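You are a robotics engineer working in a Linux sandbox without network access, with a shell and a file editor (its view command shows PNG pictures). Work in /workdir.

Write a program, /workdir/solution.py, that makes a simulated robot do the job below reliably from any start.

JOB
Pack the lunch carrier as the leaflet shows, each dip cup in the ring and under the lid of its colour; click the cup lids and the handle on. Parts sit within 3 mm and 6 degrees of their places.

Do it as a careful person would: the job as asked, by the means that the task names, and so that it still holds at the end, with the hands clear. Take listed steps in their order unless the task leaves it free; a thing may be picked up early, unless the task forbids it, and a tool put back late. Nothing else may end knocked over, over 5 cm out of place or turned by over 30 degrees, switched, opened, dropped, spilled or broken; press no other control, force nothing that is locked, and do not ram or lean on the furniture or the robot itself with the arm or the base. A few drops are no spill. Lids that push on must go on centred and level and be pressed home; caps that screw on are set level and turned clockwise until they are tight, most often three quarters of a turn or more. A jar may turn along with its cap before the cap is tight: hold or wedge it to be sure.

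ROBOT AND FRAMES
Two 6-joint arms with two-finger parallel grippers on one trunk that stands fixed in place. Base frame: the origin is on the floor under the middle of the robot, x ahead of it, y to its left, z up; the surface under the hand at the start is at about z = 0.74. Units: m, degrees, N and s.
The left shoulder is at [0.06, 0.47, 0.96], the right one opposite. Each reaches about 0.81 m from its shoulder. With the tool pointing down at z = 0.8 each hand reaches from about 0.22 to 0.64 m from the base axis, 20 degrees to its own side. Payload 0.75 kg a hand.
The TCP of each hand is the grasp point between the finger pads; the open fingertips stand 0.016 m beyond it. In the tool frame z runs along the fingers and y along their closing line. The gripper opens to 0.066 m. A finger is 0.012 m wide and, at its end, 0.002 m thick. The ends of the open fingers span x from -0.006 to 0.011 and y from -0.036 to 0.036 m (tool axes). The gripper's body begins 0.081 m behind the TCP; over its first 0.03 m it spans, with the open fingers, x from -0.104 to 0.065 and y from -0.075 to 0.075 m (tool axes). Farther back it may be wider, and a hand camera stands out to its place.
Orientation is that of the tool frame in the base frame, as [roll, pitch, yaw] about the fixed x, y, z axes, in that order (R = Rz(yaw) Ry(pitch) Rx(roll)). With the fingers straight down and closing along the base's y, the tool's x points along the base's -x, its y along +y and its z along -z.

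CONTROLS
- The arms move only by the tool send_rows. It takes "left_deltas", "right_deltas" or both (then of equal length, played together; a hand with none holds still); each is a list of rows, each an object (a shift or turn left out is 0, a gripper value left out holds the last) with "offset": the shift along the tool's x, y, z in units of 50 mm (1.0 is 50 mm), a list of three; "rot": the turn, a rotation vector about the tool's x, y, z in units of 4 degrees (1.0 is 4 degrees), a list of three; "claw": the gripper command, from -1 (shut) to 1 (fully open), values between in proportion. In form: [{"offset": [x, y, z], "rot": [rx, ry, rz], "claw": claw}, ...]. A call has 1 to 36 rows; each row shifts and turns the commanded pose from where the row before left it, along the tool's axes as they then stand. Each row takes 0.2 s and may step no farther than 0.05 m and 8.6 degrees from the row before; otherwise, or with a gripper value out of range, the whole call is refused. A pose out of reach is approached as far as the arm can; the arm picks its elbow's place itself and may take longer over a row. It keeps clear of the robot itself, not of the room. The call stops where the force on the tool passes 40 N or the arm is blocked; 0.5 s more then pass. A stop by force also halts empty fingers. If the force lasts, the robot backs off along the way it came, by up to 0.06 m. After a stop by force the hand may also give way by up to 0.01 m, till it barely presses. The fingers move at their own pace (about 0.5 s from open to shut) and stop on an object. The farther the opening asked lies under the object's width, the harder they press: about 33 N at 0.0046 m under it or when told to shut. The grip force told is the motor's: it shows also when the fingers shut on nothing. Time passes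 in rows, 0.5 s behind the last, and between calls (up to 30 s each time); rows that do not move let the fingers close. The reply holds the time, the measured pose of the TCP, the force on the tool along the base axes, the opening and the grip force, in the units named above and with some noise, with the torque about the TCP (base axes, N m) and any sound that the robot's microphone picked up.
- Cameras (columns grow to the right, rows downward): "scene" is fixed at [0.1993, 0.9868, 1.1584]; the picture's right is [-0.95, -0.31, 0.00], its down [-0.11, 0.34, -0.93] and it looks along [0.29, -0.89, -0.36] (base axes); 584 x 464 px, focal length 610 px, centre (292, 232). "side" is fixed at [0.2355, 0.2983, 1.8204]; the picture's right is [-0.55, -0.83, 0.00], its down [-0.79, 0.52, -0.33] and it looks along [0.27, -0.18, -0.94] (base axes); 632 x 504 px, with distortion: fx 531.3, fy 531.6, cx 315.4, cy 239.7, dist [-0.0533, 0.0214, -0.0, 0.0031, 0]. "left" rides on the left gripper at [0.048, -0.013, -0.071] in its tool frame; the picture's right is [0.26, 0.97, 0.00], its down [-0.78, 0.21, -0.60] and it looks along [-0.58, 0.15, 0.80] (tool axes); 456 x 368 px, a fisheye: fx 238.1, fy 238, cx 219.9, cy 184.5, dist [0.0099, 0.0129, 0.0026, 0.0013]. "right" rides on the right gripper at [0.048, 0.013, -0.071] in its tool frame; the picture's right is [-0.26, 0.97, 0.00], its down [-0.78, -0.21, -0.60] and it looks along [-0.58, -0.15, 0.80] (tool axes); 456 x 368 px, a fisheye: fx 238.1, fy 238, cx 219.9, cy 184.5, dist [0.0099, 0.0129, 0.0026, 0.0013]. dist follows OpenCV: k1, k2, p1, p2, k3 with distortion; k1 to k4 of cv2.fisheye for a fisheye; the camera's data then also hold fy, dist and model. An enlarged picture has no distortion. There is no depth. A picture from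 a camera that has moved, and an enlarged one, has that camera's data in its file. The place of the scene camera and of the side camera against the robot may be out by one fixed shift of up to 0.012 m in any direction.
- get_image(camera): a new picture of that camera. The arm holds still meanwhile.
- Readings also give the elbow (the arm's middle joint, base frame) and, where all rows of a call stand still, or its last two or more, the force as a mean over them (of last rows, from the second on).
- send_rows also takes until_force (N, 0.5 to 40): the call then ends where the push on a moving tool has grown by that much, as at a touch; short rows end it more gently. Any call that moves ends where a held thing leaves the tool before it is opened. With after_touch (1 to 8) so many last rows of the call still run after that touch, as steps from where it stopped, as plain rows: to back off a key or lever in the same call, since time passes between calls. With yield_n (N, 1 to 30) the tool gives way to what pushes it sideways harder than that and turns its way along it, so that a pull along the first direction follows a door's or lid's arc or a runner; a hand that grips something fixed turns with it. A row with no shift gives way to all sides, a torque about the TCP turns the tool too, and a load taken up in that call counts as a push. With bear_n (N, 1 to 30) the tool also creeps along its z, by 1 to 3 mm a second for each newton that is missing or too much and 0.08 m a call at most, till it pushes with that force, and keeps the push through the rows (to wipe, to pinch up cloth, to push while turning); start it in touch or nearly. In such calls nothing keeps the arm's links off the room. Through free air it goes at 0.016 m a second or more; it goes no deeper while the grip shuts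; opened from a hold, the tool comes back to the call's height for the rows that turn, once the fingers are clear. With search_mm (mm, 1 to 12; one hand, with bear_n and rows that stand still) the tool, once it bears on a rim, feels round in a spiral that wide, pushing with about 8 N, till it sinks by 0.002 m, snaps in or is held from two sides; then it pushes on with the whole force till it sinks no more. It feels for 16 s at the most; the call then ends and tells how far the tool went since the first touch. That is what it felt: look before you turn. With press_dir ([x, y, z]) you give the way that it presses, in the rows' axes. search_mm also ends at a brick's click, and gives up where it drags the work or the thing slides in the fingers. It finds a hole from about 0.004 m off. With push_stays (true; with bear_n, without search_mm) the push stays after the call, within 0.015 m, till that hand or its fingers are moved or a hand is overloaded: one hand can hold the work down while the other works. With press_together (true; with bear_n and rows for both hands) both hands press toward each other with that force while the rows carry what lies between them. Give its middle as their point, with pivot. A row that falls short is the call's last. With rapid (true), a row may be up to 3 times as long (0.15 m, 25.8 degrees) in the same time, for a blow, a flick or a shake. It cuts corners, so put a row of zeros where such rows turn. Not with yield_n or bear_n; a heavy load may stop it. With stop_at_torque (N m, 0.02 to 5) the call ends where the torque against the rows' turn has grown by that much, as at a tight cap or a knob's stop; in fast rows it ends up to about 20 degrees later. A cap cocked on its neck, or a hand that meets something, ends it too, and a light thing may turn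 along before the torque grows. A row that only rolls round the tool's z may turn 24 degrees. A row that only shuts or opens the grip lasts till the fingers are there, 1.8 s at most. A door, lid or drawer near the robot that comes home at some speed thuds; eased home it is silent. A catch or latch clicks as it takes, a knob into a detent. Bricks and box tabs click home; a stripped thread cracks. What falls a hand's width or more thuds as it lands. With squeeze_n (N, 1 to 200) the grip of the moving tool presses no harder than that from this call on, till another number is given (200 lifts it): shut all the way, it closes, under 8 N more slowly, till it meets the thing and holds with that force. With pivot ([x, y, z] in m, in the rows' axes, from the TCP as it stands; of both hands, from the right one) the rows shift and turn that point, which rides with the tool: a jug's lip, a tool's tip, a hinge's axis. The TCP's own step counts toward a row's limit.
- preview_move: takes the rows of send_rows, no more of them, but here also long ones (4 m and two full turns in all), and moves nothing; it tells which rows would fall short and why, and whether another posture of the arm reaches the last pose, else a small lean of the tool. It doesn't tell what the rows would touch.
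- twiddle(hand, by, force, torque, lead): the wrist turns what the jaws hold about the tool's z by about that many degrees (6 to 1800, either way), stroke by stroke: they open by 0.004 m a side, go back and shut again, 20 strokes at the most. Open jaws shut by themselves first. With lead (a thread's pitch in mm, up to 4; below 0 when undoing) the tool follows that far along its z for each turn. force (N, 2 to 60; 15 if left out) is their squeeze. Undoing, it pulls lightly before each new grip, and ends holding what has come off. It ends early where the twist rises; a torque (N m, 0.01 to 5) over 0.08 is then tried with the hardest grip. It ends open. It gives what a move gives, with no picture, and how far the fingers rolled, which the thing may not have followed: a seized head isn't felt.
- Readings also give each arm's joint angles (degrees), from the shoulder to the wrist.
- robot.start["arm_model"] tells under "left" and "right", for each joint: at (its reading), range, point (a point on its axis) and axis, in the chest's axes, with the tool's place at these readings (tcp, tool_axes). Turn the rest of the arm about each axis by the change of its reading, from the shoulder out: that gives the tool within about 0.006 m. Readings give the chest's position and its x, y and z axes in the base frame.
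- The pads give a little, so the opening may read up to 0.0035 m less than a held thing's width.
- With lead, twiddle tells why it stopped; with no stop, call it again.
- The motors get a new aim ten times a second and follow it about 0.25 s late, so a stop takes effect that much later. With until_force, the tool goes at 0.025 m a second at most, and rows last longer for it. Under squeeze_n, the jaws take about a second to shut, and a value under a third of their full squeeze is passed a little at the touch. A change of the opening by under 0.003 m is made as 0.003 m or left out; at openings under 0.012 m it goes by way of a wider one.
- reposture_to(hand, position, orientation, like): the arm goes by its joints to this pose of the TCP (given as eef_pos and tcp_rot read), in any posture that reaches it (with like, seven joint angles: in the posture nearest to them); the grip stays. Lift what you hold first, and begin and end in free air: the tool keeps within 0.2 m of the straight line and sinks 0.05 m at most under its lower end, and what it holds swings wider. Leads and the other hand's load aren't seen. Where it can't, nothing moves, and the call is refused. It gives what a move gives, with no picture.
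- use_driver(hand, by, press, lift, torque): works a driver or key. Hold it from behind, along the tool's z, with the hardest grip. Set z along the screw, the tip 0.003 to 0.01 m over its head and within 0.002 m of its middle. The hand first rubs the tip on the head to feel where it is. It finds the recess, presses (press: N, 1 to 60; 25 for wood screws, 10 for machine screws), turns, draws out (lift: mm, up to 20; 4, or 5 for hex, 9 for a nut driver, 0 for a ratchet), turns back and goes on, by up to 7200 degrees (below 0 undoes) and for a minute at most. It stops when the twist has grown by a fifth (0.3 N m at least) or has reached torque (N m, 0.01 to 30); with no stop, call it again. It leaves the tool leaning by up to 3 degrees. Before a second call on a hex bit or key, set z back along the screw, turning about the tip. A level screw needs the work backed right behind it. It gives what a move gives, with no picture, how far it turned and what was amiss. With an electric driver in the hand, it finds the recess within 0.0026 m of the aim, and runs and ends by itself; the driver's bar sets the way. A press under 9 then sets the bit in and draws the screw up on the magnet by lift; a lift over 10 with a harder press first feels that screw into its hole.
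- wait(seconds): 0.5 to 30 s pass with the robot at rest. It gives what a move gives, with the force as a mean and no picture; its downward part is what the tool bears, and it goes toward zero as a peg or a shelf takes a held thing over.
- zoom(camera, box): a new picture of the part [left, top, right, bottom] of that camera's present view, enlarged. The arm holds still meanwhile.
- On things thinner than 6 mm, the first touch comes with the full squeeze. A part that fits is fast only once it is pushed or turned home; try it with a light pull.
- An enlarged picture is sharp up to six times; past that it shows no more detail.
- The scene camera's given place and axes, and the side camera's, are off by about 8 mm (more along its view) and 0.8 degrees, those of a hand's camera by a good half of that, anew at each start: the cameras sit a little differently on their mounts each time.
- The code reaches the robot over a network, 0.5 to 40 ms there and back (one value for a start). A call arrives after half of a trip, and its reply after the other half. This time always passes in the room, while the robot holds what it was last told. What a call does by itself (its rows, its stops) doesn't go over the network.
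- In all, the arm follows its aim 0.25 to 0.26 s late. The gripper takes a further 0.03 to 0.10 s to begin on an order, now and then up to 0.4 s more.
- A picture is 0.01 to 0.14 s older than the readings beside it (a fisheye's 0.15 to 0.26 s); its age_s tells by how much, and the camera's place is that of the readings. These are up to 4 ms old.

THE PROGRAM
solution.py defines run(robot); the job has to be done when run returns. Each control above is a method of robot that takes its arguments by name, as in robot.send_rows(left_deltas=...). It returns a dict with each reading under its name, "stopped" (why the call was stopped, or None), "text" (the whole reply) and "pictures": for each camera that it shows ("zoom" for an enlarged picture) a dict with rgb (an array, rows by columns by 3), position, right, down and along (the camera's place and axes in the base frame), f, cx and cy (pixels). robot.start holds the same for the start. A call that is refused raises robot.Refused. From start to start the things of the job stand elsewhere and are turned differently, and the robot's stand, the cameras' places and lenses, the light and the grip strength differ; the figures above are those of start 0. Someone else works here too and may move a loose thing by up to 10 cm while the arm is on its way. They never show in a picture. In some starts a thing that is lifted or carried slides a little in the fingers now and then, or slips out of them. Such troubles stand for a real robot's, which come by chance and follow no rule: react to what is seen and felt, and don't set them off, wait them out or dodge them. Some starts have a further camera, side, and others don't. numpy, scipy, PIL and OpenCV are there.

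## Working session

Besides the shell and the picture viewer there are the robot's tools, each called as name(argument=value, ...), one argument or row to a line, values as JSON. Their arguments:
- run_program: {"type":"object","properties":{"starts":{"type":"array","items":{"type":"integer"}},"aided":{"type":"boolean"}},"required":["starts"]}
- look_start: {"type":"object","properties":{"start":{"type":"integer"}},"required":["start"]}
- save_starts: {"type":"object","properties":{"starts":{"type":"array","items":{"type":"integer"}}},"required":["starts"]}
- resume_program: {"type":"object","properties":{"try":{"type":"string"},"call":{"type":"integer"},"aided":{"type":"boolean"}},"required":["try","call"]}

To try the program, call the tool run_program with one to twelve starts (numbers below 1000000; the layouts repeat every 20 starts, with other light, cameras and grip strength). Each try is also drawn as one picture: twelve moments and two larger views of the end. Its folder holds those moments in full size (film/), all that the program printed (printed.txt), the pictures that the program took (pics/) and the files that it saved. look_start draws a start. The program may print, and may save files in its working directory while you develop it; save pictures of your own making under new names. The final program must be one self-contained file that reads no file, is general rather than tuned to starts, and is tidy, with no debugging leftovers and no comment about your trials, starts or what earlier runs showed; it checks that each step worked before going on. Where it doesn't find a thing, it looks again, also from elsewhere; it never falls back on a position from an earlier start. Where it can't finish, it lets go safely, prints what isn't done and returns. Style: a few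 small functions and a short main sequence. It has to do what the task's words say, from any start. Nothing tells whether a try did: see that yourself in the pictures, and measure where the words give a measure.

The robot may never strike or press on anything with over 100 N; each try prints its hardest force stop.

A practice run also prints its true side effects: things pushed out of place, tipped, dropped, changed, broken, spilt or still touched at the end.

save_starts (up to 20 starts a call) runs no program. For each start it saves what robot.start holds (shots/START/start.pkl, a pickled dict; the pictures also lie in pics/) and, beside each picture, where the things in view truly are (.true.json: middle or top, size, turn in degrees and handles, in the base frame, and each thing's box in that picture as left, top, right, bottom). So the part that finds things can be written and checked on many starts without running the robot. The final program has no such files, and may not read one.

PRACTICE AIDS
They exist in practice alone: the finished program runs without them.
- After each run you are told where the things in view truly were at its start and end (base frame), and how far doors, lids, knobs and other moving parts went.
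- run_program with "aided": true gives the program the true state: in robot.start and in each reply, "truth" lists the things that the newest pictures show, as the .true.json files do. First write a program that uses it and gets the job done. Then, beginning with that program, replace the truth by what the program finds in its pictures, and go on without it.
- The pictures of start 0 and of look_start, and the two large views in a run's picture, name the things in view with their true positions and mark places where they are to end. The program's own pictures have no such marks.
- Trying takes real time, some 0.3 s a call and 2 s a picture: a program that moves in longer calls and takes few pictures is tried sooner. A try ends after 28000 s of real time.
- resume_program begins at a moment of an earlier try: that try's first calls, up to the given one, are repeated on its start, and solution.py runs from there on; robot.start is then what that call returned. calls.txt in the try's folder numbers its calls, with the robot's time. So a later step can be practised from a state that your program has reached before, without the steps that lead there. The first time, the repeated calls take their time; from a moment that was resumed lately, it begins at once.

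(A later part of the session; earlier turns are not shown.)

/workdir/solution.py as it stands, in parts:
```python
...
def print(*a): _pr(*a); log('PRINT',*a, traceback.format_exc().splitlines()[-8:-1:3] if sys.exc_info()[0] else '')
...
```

```bash
cd /workdir/dev; cat f_plan.py g_steps.py
```

```text
# ---------------------------------------------------------------- planning

HAND_POINTS = np.array([[0, -0.075, -0.081], [0, 0.075, -0.081], [0, -0.075, -0.11], [0, 0.075, -0.11], [0, 0, -0.1],
                        [0.065, 0, -0.071], [-0.104, 0, -0.11], [-0.104, 0, -0.15], [-0.05, 0, -0.13],
                        *(circle(0.045, z, 8)[0][k] for z in (-0.15, -0.2, -0.25) for k in range(8))])


def clearance(T, gap, points):
    """How far these points, the table and the robot's base lie outside a hand at T, its body taken a little larger."""
    x, y, z = apply(inv(T), points).T
    back, y = TIP[2] - z, abs(y)
    fingers = [y - gap / 2 - 0.002 - np.minimum(0.44 * back, 0.03),
               x - 0.0083 - 0.2 * back, -0.0015 - 0.35 * back - x, -back]
    rail = [y - 0.083, abs(x) - 0.04, 0.087 - back]
    cameras = [y - 0.043, x - 0.073, -0.112 - x, 0.086 - 0.08 * x - back]
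    outside = np.min([np.max(box + [back - top], 0) for box, top in ((fingers, 0.1), (rail, 0.3), (cameras, 0.18))])
    x, _, z = apply(T, HAND_POINTS).T
    return min(outside, z.min() - TABLE - 0.008, np.maximum(x - 0.18, z - 0.92).min())


def passes(arm, points, T):
    """Whether a hand at T and the part that it holds keep well clear of these points."""
    part = PARTS[arm.load]
    load = outline_points(part.outline, T @ arm.held)
    below = points[norm((points - load.mean(0))[:, :2], axis=1) < part.radius + 0.045, 2]
    return load[:, 2].min() > below.max(initial=TRAY) + 0.035 and clearance(T, arm.gap, points) > 0.03


def strain(arm, T, lift, gap, points, least_room=0.002):
    """How awkward it is for an arm to be at a pose, back off from it and rise by lift; infinite if it cannot."""
    scrapes = abs(T[2, 1]) * gap / 2 > max(0.003, apply(T, TIP)[2] - TRAY - 0.002)      # with the lower finger
    if scrapes or not all(map(arm.reaches, (T, shift(z=lift) @ T, arm.above(T)))):
        return np.inf
    room = min(clearance(T, gap, points), clearance(T @ shift(z=-0.05), OPEN, points))
    twist, slant = abs(arm.joints(T)[[3, 5]]).max(), np.degrees(np.arccos(np.clip(-T[2, 2], -1, 1)))
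    stretch = norm(arm.wrist(shift(z=lift) @ T))
    cost = 100 * stretch + 1000 * max(0, stretch - 0.57) + 0.1 * max(0, twist - 100) + 0.5 * slant
    return cost + 2000 * max(0, 0.012 - room) if room > least_room else np.inf


def layout(bench):
    """The trays' middles, the middle of the gap between them, and the x of the table's near edge."""
    trays = np.array([bench.locate(side + ' tray')[:3, 3] for side in ('left', 'right')])
    return trays, trays.mean(0), trays[:, 0].mean() - 0.215


def obstacles(bench, *ignored):
    """Points on the parts as they stand, and on the leaflet behind the trays."""
    gap = layout(bench)[1]
    points = [[gap + (0.2 + 0.42 * z, y, z) for y in np.arange(-0.2, 0.21, 0.02) for z in np.arange(0, 0.27, 0.02)]]
    for name, T in bench.places.items():
        if name not in ignored:
            points += [outline_points(PARTS[name].outline, T), T[None, :3, 3][:int(PARTS[name].radius > 0)]]
    return np.concatenate(points)


def plan(bench, name, goals, lift, *ignored):
    """The least awkward way to bring a part to one of these poses: (arm, name, its pose, grasp, goal), or None."""
    part, points, ways = PARTS[name], obstacles(bench, name, *ignored), []
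    starts = turned(name, bench.locate(name))
    turning = part.height and (fallen(starts[0]) or fallen(goals[0]))
    for arm, grasp in product(bench.arms, turning_grasps(part.height) if turning else part.grasps):
        put = [strain(arm, goal @ grasp, lift, part.width + 0.007, points) for goal in goals]
        if min(put) < np.inf:
            take = [strain(arm, T @ grasp, 0.04, part.width + 0.016, points, -0.004) for T in starts]
            lever = abs(np.cross(grasp[:3, 1], apply(grasp, TIP))[2])   # by which its weight twists it in the fingers
            cost = min(put) + min(take) + 600 * lever
            ways.append((cost, arm, name, starts[np.argmin(take)], grasp, goals[np.argmin(put)]))
    cost, *way = min(ways, key=lambda w: w[0], default=[np.inf])
    return way if cost < np.inf else None


def relay_spots(bench, name):
    """Free places at which both arms can take a part, the easiest first."""
    part, points = PARTS[name], obstacles(bench, name)
    near = lambda spots: np.maximum(*(reach(arm, spots) for arm in bench.arms))
    spots = free_spots(bench, name, 0.04, near)[:450:3]
    costs = [sum(min(strain(arm, T @ grasp, 0.04, part.width + 0.016, points)
                     for T in turned(name, spot) for grasp in part.grasps) for arm in bench.arms) for spot in spots]
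    return [spots[k] for k in np.argsort(costs)[:8] if costs[k] < np.inf]


def plan_turn(bench, arm, name):
    """A way to stand a fallen part on its foot; or else to lay it ready for that; or else to bring it into the open."""
    part, points = PARTS[name], obstacles(bench, name)
    spots = free_spots(bench, name, 0.05, lambda spots: abs(reach(arm, spots) - 0.42))[:600:15]
    stands = [spot @ turn(z=a) for spot in spots for a in range(0, 360, 30)]
    next_grasp = part.lying[0] @ turning_grasps(part.height)[1]
    sides = [T @ part.lying[0] for T in stands
             if strain(arm, T @ next_grasp, 0.04, part.width + 0.016, points) < np.inf]
    for goals in stands, sides, [T @ upturned(part.height) for T in stands]:
        way = goals and plan(bench, name, goals, 0.035)
        if way:
            return way
    raise Failed(f'the {name} cannot be turned')


def free_spots(bench, name, room, cost):
    """Level places for a part with so much room around it, the cheapest first."""
    trays, gap, edge = layout(bench)
    grid = np.array([*product(np.arange(0.28, gap[0] + 0.15, 0.01), gap[1] + np.arange(-0.4, 0.41, 0.01))])
    grid = grid[grid[:, 0] > edge + PARTS[name].radius + 0.015]
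    space = cKDTree(obstacles(bench, name)[:, :2]).query(grid)[0] - PARTS[name].radius
    on_tray = (abs(grid[:, None] - trays[:, :2]) < (0.17, 0.155)).all(2).any(1)
    costs = cost(grid) + 10 * np.maximum(0, room - space)
    return [shift(*grid[k], TRAY if on_tray[k] else TABLE) for k in np.argsort(costs) if space[k] > 0.4 * room]


def reach(arm, spots):
    return norm(spots - arm.shoulder[:2], axis=1)


def lookout(eye, target, avoided):
    """A pose from which a hand sees a target between its fingers, clear of these points."""
    ray, options = unit([-0.018, 0, -0.016] - eye.camera[:3, 3]), []
    for swing, tilt, distance in product((0, -15, 15, -30, 30), (0, -10, 10, 20), (0.27, 0.3, 0.34)):
        T = (shift(*target) @ turn(z=swing - np.copysign(90, eye.shoulder[1])) @ turn(y=-tilt) @ DOWN
             @ shift(*-(eye.camera[:3, 3] + distance * ray)))
        if eye.reaches(T):
            crowding = 2000 * max(0, 0.04 - clearance(T, OPEN, avoided))
            options.append((0.5 * abs(swing) + abs(tilt) + 300 * distance + crowding, T))
    if not options:
        raise Failed('the carrier cannot be watched')
    return min(options, key=lambda o: o[0])[1]


# ---------------------------------------------------------------- handling

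def hover_over(bench, arm, name, T, tool):
    """Bring the open hand, turned like this tool pose, as near to a good view of a part as its neighbours allow."""
    part, points, tool = PARTS[name], obstacles(bench, name), tool.copy()
    ahead = arm.camera[:3, 3] + part.distance * np.array([-0.28, 0, 0.96])
    tool[:3, 3] = apply(T, part.paint[1] * UP) - tool[:3, :3] @ (ahead * [1, 0, 1])
    poses = [arm.drawn_in(shift(z=rise) @ tool, 0.58) for rise in np.arange(0, 0.2, 0.01)]
    bench.other(arm).park()
    arm.grip(OPEN)
    arm.travel(next((pose for pose in poses if clearance(pose, OPEN, points) > 0.002), poses[-1]))


def holds(arm, name):
    """Shut the fingers, and tell whether they stop on this part."""
    part = PARTS[name]
    arm.grip(0, squeeze_n=part.squeeze)
    return part.width - min(0.005, 0.6 * part.width) < arm.gap < part.width + 0.004


def pick_up(bench, arm, name, T, grasp):
    """Take a part expected at T and lift it. It is measured twice on the way, since it may have been moved."""
    part = PARTS[name]
    hover_over(bench, arm, name, T, T @ grasp)
    if not bench.aboard(T):
        bench.homes[name] = T
    bench.finders[name] = arm
    del bench.places[name]
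    T = examine(arm, name, T, 0.02)
    if T is None:
        raise Failed(f'the {name} is not where it was')
    room = clearance(T @ grasp, part.width + 0.016, obstacles(bench))
    if room < -0.007 or not arm.reaches(shift(z=0.03) @ T @ grasp, 0.597):
        bench.places[name] = T
        raise Failed(f'the {name} has to be taken in another way')
    arm.move(T @ grasp @ shift(z=-0.05))
    arm.grip(part.width + np.clip(0.008 + room, 0.009, 0.016))
    T, quality, _ = arm.look(outline_points(part.outline, T), 0.006).refine(part.outline, T, 0.002)
    if quality < 0.45:
        raise Failed(f'the {name} has moved')
    arm.move(T @ grasp @ shift(z=-0.04 if name == 'frame' else -0.025), 0.012)
    arm.move(T @ grasp, 0.01, adapt=False)
    if not holds(arm, name):
        raise Failed(f'the fingers missed the {name}')
    arm.load, arm.held = name, inv(arm.pose) @ T
    arm.move(shift(z=0.04) @ arm.pose, 0.012)


def convey(bench, arm, goal):
    """Carry the held part to a pose of the tool, only as high as the things on its way demand, lest it fall far."""
    free, z = partial(passes, arm, obstacles(bench)), arm.pose[2, 3]
    while True:
        level = arm.raised(goal, z - goal[2, 3])
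        way = [arm.as_true(arm.forward(q)) for q in arm.path(arm.as_read(level), 0.04)]
        clear = len([*takewhile(free, way)])
        if clear == len(way) or z >= CRUISE:
            break
        here = way[clear - 1] if clear > 3 else way[0]
        if clear > 3:
            arm.move(here, 0.03)
        rises = np.arange(0.02, CRUISE - z, 0.01)
        rise = next((r for r in rises if all(free(arm.raised(T, r)) for T in way[clear:clear + 5])), CRUISE - z + 0.001)
        z += rise
        arm.move(arm.raised(here, z - here[2, 3]), 0.03)
    arm.move(level, 0.03)
    arm.move(goal, 0.03)


def let_go(arm):
    arm.grip(arm.gap + 0.009)
    arm.load = None
    arm.move(arm.pose @ shift(z=-0.05), 0.015)


def set_down(bench, arm, goal):
    """Stand the held part at a place. It may have slid or hang askew, and then comes to stand where its foot is."""
    name, tool = arm.load, goal @ inv(arm.held)
    convey(bench, arm, shift(z=0.045) @ tool)
    with suppress(Failed):
        aside = (goal - track(arm, arm, 0.015))[:2, 3]
        tool = shift(*aside, apply(goal @ inv(arm.held) - tool, TIP)[2]) @ tool
    arm.move(shift(z=0.018) @ tool, 0.012)
    arm.move(shift(z=-0.002) @ tool, 0.008, adapt=False)
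    let_go(arm)
    bench.forget('frame')               # while it is loose, its tall posts are checked before every move
    seen = examine(arm, name, goal, 0.025)
    if seen is None:
        raise Failed(f'the {name} is not seen where it was set down')
    bench.places[name] = seen


def fetch(bench, name, goals, lift, *ignored):
    """Pick a part up so that it can be brought to one of its goals; the other arm passes it on if need be."""
    bench.survey()
    way = plan(bench, name, goals, lift, *ignored)
    for spot in () if way else relay_spots(bench, name):
        passing = plan(bench, name, turned(name, spot), 0.035)
        if passing:
            pick_up(bench, *passing[:-1])
            set_down(bench, passing[0], passing[-1])
            bench.survey()
            way = plan(bench, name, goals, lift, *ignored)
            break
    if not way:
        raise Failed(f'no arm can bring the {name} to its place')
    pick_up(bench, *way[:-1])
    return way[0], way[-1]


def carry(bench, name, spots):
    """Move a part to one of these free places."""
    set_down(bench, *fetch(bench, name, [T for spot in spots for T in turned(name, spot)], 0.035))
    bench.survey()


def track(arm, eye, span=None, outline=None):
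    """Measure by this or the other arm's camera where the held part is; it may have tipped in the fingers."""
    outline, T = outline or PARTS[arm.load].outline, arm.pose @ arm.held
    span = span or (0.002 if eye is arm else 0.005)
    view = eye.look(outline_points(outline, T), span + 0.006)
    arm.hide_fingers(view)
    T, quality, _ = view.locate(outline, [T], span) if span > 0.003 else view.refine(outline, T, 0.001)
    if quality < 0.55:
        tips = product(range(-10, 11, 5), range(-10, 11, 5), (-5, 0, 5))
        tipped = [arm.pose @ turn_about(TIP, tip) @ arm.held for tip in tips]
        other, better, _ = view.locate(outline, tipped, max(span, 0.008))
        if better > max(quality + 0.05, 0.5):
            T, quality = other, better
    if quality < 0.75 * PARTS[arm.load].least:
        raise Failed(f'the {arm.load} is not seen in the hand')
    arm.held = inv(arm.pose) @ T
    return T


def see_past(arm, eye, outline, poses, span, tilt):
    """Measure a thing past the part that an arm holds over it."""
    view = eye.look(outline_points(outline, poses[0]), span + 0.004)
    arm.hide_fingers(view)
    view.hide(outline_points(PARTS[arm.load].outline, arm.pose @ arm.held, view.pose[:3, 3]))
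    fit = view.locate(outline, poses, span, tilt) if span > 0.003 else view.refine(outline, poses[0], span)
    T, quality, covariance = fit
    if quality < 0.4:
        raise Lost(f'the place for the {arm.load} is not seen')
    return T, covariance


def descend(arm, eye, goal, height, adapt=False):
    """Lower the held part to so high over its goal. Gives the miss, as a camera sees it."""
    arm.move(shift(z=height) @ goal @ inv(arm.held), 0.01, adapt)
    return inv(shift(z=height) @ goal) @ track(arm, eye)


def steer(arm, eye, goal, height, within):
    """Descend till the part is in line. The joints go true only one way, so each try starts from above."""
    for attempt in range(6):
        if attempt:
            arm.move(shift(z=0.014) @ arm.pose, 0.012, adapt=False)
        miss = descend(arm, eye, goal, height, adapt=True)
        if norm(miss[:2, 3]) < within and norm(angles(miss)) < 1.5:
            break


def proud(name, miss):
    """How far the highest side of a part stands over its place."""
    return miss[2, 3] + PARTS[name].radius * norm(miss[:2, 2])


def settle(arm, eye, goal):
    """Ease the held part into its seat, and let go of it."""
    tool = goal @ inv(arm.held)
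    for height in 0.003, 0, -0.002:
        arm.move(shift(z=height) @ tool, 0.006, adapt=False)
        arm.stir(1.0)
        if arm.clicked or proud(arm.load, inv(goal) @ track(arm, eye, outline=PARTS[arm.load].top)) < 0.005:
            return let_go(arm)
    raise Failed(f'the {arm.load} does not slip into place')


def confirm(bench, eye, name, goal, within):
    """Check that a part which has been let go sits at its goal, and count it as packed."""
    outline = PARTS[name].top or PARTS[name].outline
    T, quality, _ = eye.look(outline_points(outline, goal), 0.008).locate(outline, [goal], 0.004, 3)
    if quality < 0.75 * PARTS[name].least:
        bench.places[name] = goal
        raise Failed(f'the {name} is not seen at its place')
    bench.places[name], miss = T, inv(goal) @ T
    if norm(miss[:2, 3]) > 0.008 or proud(name, miss) > within:
        raise Failed(f'the {name} does not sit well')
    bench.stack[name] = inv(bench.places['frame']) @ goal


def press(arm, touch):
    """Push down with the shut fingertips, from a pose in which they just touch, till it clicks."""
    arm.grip(0, squeeze_n=200)
    arm.move(shift(z=0.02) @ touch)
    arm.move(shift(z=0.008) @ touch, 0.012)
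    with suppress(Failed):
        arm.move(touch, 0.01, adapt=False)
        for _ in range(10):
            if not arm.clicked:
                arm.send([shift(z=-0.006) @ arm.command])
    arm.move(shift(z=0.02) @ touch, 0.01)


def click_on(bench, name, tips):
    """Look closely at a part and press it home. One that does not click has to be put on anew."""
    T = bench.places[name]
    cost = lambda arm, tip: 1000 * norm(arm.wrist(T @ tip)) + abs(arm.joints(T @ tip)[5])
    arm, tip = min(product(bench.arms, tips), key=lambda way: cost(*way))
    hover_over(bench, arm, name, T, T @ tip)
    T = examine(arm, name, T, 0.008)
    if T is None:
        raise Lost(f'the {name} is not where it was put')
    press(arm, stood(T) @ tip)
    if not arm.clicked:
        del bench.stack[name]
        raise Failed(f'the {name} was not heard to click')


def inspect(bench, name):
    """Look down on a small part from close by, to tell how it lies. Gives the arm that is nearest to it."""
    bench.survey()
    part, T = PARTS[name], bench.locate(name)
    middle = apply(T, part.height / 2 * UP)
    arm = min(bench.arms, key=lambda arm: norm(middle - arm.shoulder))
    hover_over(bench, arm, name, T, turn(z=heading(middle - arm.shoulder)) @ DOWN)
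    view, spot = arm.look(middle[None], 0.05), shift(*middle[:2], TRAY) @ turn(z=heading(T[:, 2]))
    options = [spot], [spot @ turn(z=a) @ part.lying[0] for a in range(-90, 90, 10)]
    T, quality, _ = best_fit(view.locate(part.outline, poses, 0.02, 1) for poses in options)
    del bench.places[name]
    if quality < least(name, T):
        raise Failed(f'the {name} is not where it fell')
    if fallen(T):
        T = lowered(T, view.pose[:3, 3], TRAY + part.lying[0][2, 3])
    elif hollow(view, name, T) != name.endswith('cup'):
        T = T @ upturned(part.height)
    bench.places[name] = T
    return arm


def stand_up(bench, name):
    """Bring a small part that fell over back on its foot, a quarter turn at a time."""
    for _ in range(7):
        arm = inspect(bench, name)
        if not fallen(bench.places[name]):
            return bench.upset.remove(name)
        way = plan_turn(bench, arm, name)
        pick_up(bench, *way[:-1])
        set_down(bench, way[0], way[-1])
    raise Failed(f'the {name} does not come to stand')


def recover(bench):
    """Free the hands after a failure: put back what is still held, and withdraw."""
    for arm in sorted(bench.arms, key=lambda arm: arm.load is not None):
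        if arm.load and holds(arm, arm.load):
            arm.move(shift(z=max(0, CRUISE - arm.pose[2, 3])) @ arm.pose, 0.012, adapt=False)
            homes, points = turned(arm.load, bench.homes[arm.load]), obstacles(bench)
            set_down(bench, arm, min(homes, key=lambda T: strain(arm, T @ inv(arm.held), 0.04, arm.gap, points, -1)))
        elif arm.load or arm.pose[2, 3] < CRUISE - 0.02:
            let_go(arm)
        arm.park()
        arm.anchor()


# ---------------------------------------------------------------- the steps of the leaflet

def place_frame(bench, name):
    """Pass the cups and their lids to the left arm, and stand the frame where both arms can work on it."""
    bench.survey()
    left, right, gap = bench.left, bench.right, layout(bench)[1]
    for small in [f'{c} {kind}' for kind in ('cup', 'cap') for c in COLOURS]:
        if bench.locate(small)[1, 3] < gap[1] + 0.11:
            cost = lambda spots: abs(reach(left, spots) - 0.42) + 5 * np.maximum(0, gap[1] + 0.19 - spots[:, 1])
            carry(bench, small, free_spots(bench, small, 0.04, cost)[:1])
    cost = lambda spots: 4 * np.maximum(0, reach(left, spots) - 0.53) + reach(right, spots)
    goals = [T for T in free_spots(bench, name, 0.03, cost) if T[2, 3] == TABLE]
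    for _ in range(3):
        miss = inv(goals[0]) @ bench.locate(name)
        if norm(miss[:2, 3]) < 0.02 and abs(wrap(heading(miss[:, 0]), 180)) < 12 and not askew(name, miss):
            bench.stack[name] = np.eye(4)
            return
        carry(bench, name, goals[:1])
    raise Failed('the frame does not come to stand between the arms')


def watch(bench, arm, goal):
    """Have the other hand's camera measure the frame and the part held over it. Gives the goal as it sees it."""
    eye, F = bench.other(arm), bench.places['frame']
    hand = np.concatenate([apply(T, HAND_POINTS) for T in (arm.pose, goal @ inv(arm.held))])
    eye.grip(OPEN)
    eye.travel(lookout(eye, apply(F, 0.15 * UP), hand))
    track(arm, eye, 0.025)
    outline = partial(stack_outline, [name for name in bench.stack if name in SEATS])
    bench.restack(stood(eye.learn(*see_past(arm, eye, outline, [F @ turn(z=a) for a in (0, -3, 3, -6, 6)], 0.025, 4))))
    track(arm, eye, 0.012)
    return bench.places['frame'] @ inv(F) @ goal


def lower_on(bench, name):
    """Lower a tin, the lid or the handle on to the carrier while the other hand's camera watches."""
    mouth = {'lid': 0.008, 'handle': POST_TOP - SEATS['handle']}.get(name, POST_TOP - EAR - SEATS[name])
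    arm, goal = fetch(bench, name, turned(name, bench.places['frame'] @ shift(z=SEATS[name])), mouth + 0.045)
    convey(bench, arm, shift(z=mouth + 0.045) @ goal @ inv(arm.held))
    eye, goal = bench.other(arm), watch(bench, arm, goal)
    descend(arm, eye, goal, mouth + 0.025, adapt=True)
    steer(arm, eye, goal, mouth + 0.006, 0.001 if name == 'handle' else 0.0016)
    for height in np.arange(mouth - 0.008, 0.005, -0.035):
        if proud(name, descend(arm, eye, goal, height)) > 0.012:
            raise Failed(f'the {name} is caught on its way down')
    if name == 'lid' and proud(name, descend(arm, eye, goal, -0.002)) < 0.005:
        let_go(arm)
    else:
        settle(arm, eye, goal)
    confirm(bench, eye, name, goal, 0.006 if name == 'handle' else 0.003)
    eye.park()


def find_rings(bench):
    """Look into the yellow tin for the rings that are not yet known."""
    arm, tin = bench.left, bench.places['yellow tin']
    hover_over(bench, arm, 'yellow tin', tin, turn(z=heading(tin[:3, 3] - arm.shoulder)) @ DOWN)
    tin = examine(arm, 'yellow tin', tin, 0.02)
    if tin is None:
        raise Lost('the yellow tin is not where it was')
    bench.restack(tin @ inv(bench.stack['yellow tin']))
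    view = arm.look(outline_points(rim_outline, tin))
    poses = [tin @ turn(z=a) @ shift(RING_CIRCLE, 0, TIN_FLOOR) for a in range(0, 360, 2)]
    for name in [c + ' ring' for c in COLOURS if c + ' ring' not in bench.stack]:
        ring = PARTS[name]
        T = max(poses, key=lambda T: view.painted(apply(T, circle(*ring.paint, 40)[0]), ring.colour))
        seen, quality, _ = view.refine(ring.outline, T, 0.002)
        if quality < 0.5 or not has_colour(view, name, seen):
            raise Failed(f'the {name} was not found')
        bench.places[name], bench.stack[name] = T, inv(bench.places['frame']) @ T


def filled_ring_outline(colour, eye):
    return only(ring_outline(colour, eye), clear_of(eye, 0.017, 0, 0.027)) + cup_top_outline(colour, eye)


def centre_on(bench, name, wide, fine, seat):
    """Set a cup into its ring, or a lid on its cup, by the hand's own camera. Gives the arm and the place.

    wide, fine: outlines of what lies below, to find it and to measure it.
    """
    colour = PARTS[name].colour
    if colour + ' ring' not in bench.stack:
        find_rings(bench)
    goals = [bench.places[colour + ' ring'] @ shift(z=seat) @ turn(z=a) for a in (0, -12, 12, -24, 24)]
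    arm, goal = fetch(bench, name, goals, 0.07, colour + ' ring', colour + ' cup')
    convey(bench, arm, shift(z=0.07) @ goal @ inv(arm.held))
    track(arm, arm, 0.008)
    for outline, span, height, within in (wide, 0.012, 0.028 + seat, 0.01), (fine, 0.002, 0.01, 0.0012):
        below = partial(placed, partial(outline, colour), shift(z=-seat))
        goal[:3, 3] = see_past(arm, arm, below, [goal], span, 0.5)[0][:3, 3]
        steer(arm, arm, goal, height, within)
    settle(arm, arm, goal)
    return arm, goal


def seat_cup(bench, name):
    """Stand a dip cup in the ring of its colour."""
    arm, goal = centre_on(bench, name, ring_outline, ring_outline, 0)
    confirm(bench, arm, name, goal, 0.006)


def cap_cup(bench, name):
    """Lay a lid on the cup of its colour, and press till it clicks."""
    if name not in bench.stack and not bench.clicked:
        arm, goal = centre_on(bench, name, filled_ring_outline, cup_top_outline, CAP_SEAT)
        confirm(bench, arm, name, goal, 0.006)
        press(arm, bench.places[name] @ pinch(0.0105 * UP))
    if not bench.clicked:
        click_on(bench, name, [pinch(0.0105 * UP, yaw) for yaw in range(0, 360, 30)])


def fit_handle(bench, name):
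    """Set the handle on the posts, and press till it clicks."""
    if name not in bench.stack and not bench.clicked:
        lower_on(bench, name)
    if not bench.clicked:
        click_on(bench, name, [pinch((BAR + 0.009) * UP, yaw) for yaw in (90, -90)])


STEPS = {'frame': place_frame, 'blue tin': lower_on, 'red tin': lower_on, 'yellow tin': lower_on,
         **{c + ' cup': seat_cup for c in COLOURS}, **{c + ' cap': cap_cup for c in COLOURS},
         'lid': lower_on, 'handle': fit_handle}


def take_stock(bench, trouble, afresh):
    """After a failure: find what was lost, or everything afresh, and stand up what fell over."""
    bench.upset |= {name for name in bench.homes if PARTS[name].height and name not in bench.places}
    if isinstance(trouble, Lost):
        bench.find_carrier()
    if afresh:
        bench.forget(*LOOSE)
    for name in sorted(bench.upset):
        stand_up(bench, name)


def attempt(bench, step, *arguments):
    """Do a step; after a failure, clear up and try it again. Tells whether it was done."""
    trouble = None
    bench.left.clicked = bench.right.clicked = False
    for count in range(8):
        try:
            if trouble:
                recover(bench)
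                take_stock(bench, trouble, afresh=count % 3 == 2)
            step(bench, *arguments)
            return True
        except (Failed, bench.left.robot.Refused, LookupError, ValueError, cv2.error) as failure:
            trouble = failure
            print(f'Trouble: {failure}.')
    return False


def run(robot):
    bench, todo = Bench(robot), list(STEPS)
    while todo and attempt(bench, STEPS[todo[0]], todo[0]):
        del todo[0]
    attempt(bench, recover)
    print('Not done: ' + ', '.join(todo) if todo else 'The carrier is packed.')
```

```bash
cd /workdir/dev; pkill -f t_rand.py; cat /tmp/r2.txt /tmp/r3.txt; cat a_geom.py b_shapes.py c_view.py d_arm.py e_world.py f_plan.py g_steps.py > ../solution.py; cd ..; python -c "import solution; print('ok')"; python -m pyflakes solution.py 2>&1 | head; grep -n "truth\|open(\|pickle\|imwrite" solution.py; wc solution.py; mkdir -p dev/bak054; cp dev/[a-g]_*.py dev/bak054/; cp solution.py dev/bak054/solution.py
```

```text
200 ok [0.43  0.145] ycap:R12(13)->0.28,0.07 ycap:L0(13)->0.44,0.41 gcap:R12(19)->0.28,0.07 gcap:L0(13)->0.50,0.40 ffra:L0(68)->0.31,0.12 btin:L0(26) rtin:L0(32) ytin:L12(11) rcup:L12(15) ycup:L12(33) gcup:L12(22) rcap:L0(41) ycap:L12(38) gcap:L0(64) llid:L36(25) hhan:R33(46) 36s 
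201 ok [0.43  0.195] ycap:R24(19)->0.28,0.15 ycap:L0(14)->0.53,0.39 gcap:R24(13)->0.28,0.15 gcap:L24(8)->0.43,0.60 ffra:L0(103)->0.31,0.17 btin:L0(26) rtin:L0(49) ytin:L0(15) rcup:L24(15) ycup:L12(25) gcup:L12(27) rcap:L0(49) ycap:L0(37) gcap:L12(19) llid:L36(24) hhan:R47(38) 32s 
202 ok [0.43  0.045] ycap:R0(15)->0.28,0.01 ycap:L0(15)->0.39,0.23 gcap:R0(12)->0.28,0.01 gcap:L24(25)->0.43,0.45 ffra:L0(90)->0.31,0.02 btin:L0(26) rtin:L0(49) ytin:R0(11) rcup:L12(32) ycup:L24(29) gcup:L12(30) rcap:L0(49) ycap:L12(16) gcap:L0(33) llid:R12(50) hhan:R21(49) 38s 
203 ok [0.43  0.145] gcup:L12(10)->0.46,0.37 ycap:R0(12)->0.28,0.07 ycap:L24(23)->0.43,0.55 gcap:R12(9)->0.28,0.07 gcap:L24(23)->0.43,0.42 ffra:L0(117)->0.31,0.12 btin:L0(26) rtin:L0(46) ytin:L12(11) rcup:L12(32) ycup:L24(25) gcup:L12(18) rcap:L0(32) ycap:L24(13) gcap:L0(70) llid:R36(43) hhan:R33(46) 34s 
300 ok [0.43  0.145] ycap:R12(15)->0.28,0.08 ycap:L0(21)->0.54,0.37 gcap:R12(14)->0.28,0.08 gcap:L0(21)->0.37,0.39 ffra:L0(115)->0.31,0.12 btin:L0(47) rtin:L0(34) ytin:L24(23) rcup:L12(13) ycup:L12(17) gcup:L12(33) rcap:L0(15) ycap:L0(23) gcap:L12(46) llid:R36(43) hhan:R33(46) 35s 
301 ok [0.43  0.095] ycap:R0(15)->0.28,0.03 ycap:L0(16)->0.48,0.30 gcap:R0(13)->0.28,0.03 gcap:L0(16)->0.45,0.35 ffra:L0(65)->0.31,0.07 btin:L0(28) rtin:L0(66) ytin:R0(40) rcup:L12(19) ycup:L24(16) gcup:L12(12) rcap:L0(17) ycap:L12(22) gcap:L0(68) llid:R24(43) hhan:R21(53) 36s 
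302 ok [0.53  0.145] ycap:R12(10)->0.36,0.06 ycap:L0(12)->0.50,0.33 gcap:R12(13)->0.36,0.06 gcap:L0(12)->0.40,0.39 ffra:L0(116)->0.40,0.12 btin:L0(35) rtin:L0(68) ytin:L36(11) rcup:L12(17) ycup:L24(29) gcup:L12(19) rcap:L0(43) ycap:L12(18) gcap:L0(12) llid:R45(30) hhan:R47(38) 32s 
303 ok [0.48  0.045] ycap:R0(14)->0.31,-0.00 ycap:L0(39)->0.47,0.29 gcap:R36(14)->0.31,-0.00 gcap:L0(39)->0.46,0.44 ffra:L0(98)->0.35,0.03 btin:L0(24) rtin:L0(23) ytin:R0(24) rcup:L12(19) ycup:L24(6) gcup:L12(50) rcap:L0(18) ycap:L12(57) gcap:L0(31) llid:R12(52) hhan:R21(49) 42s 
ok
python3.13: No module named pyflakes
 1469  9367 70747 solution.py
```

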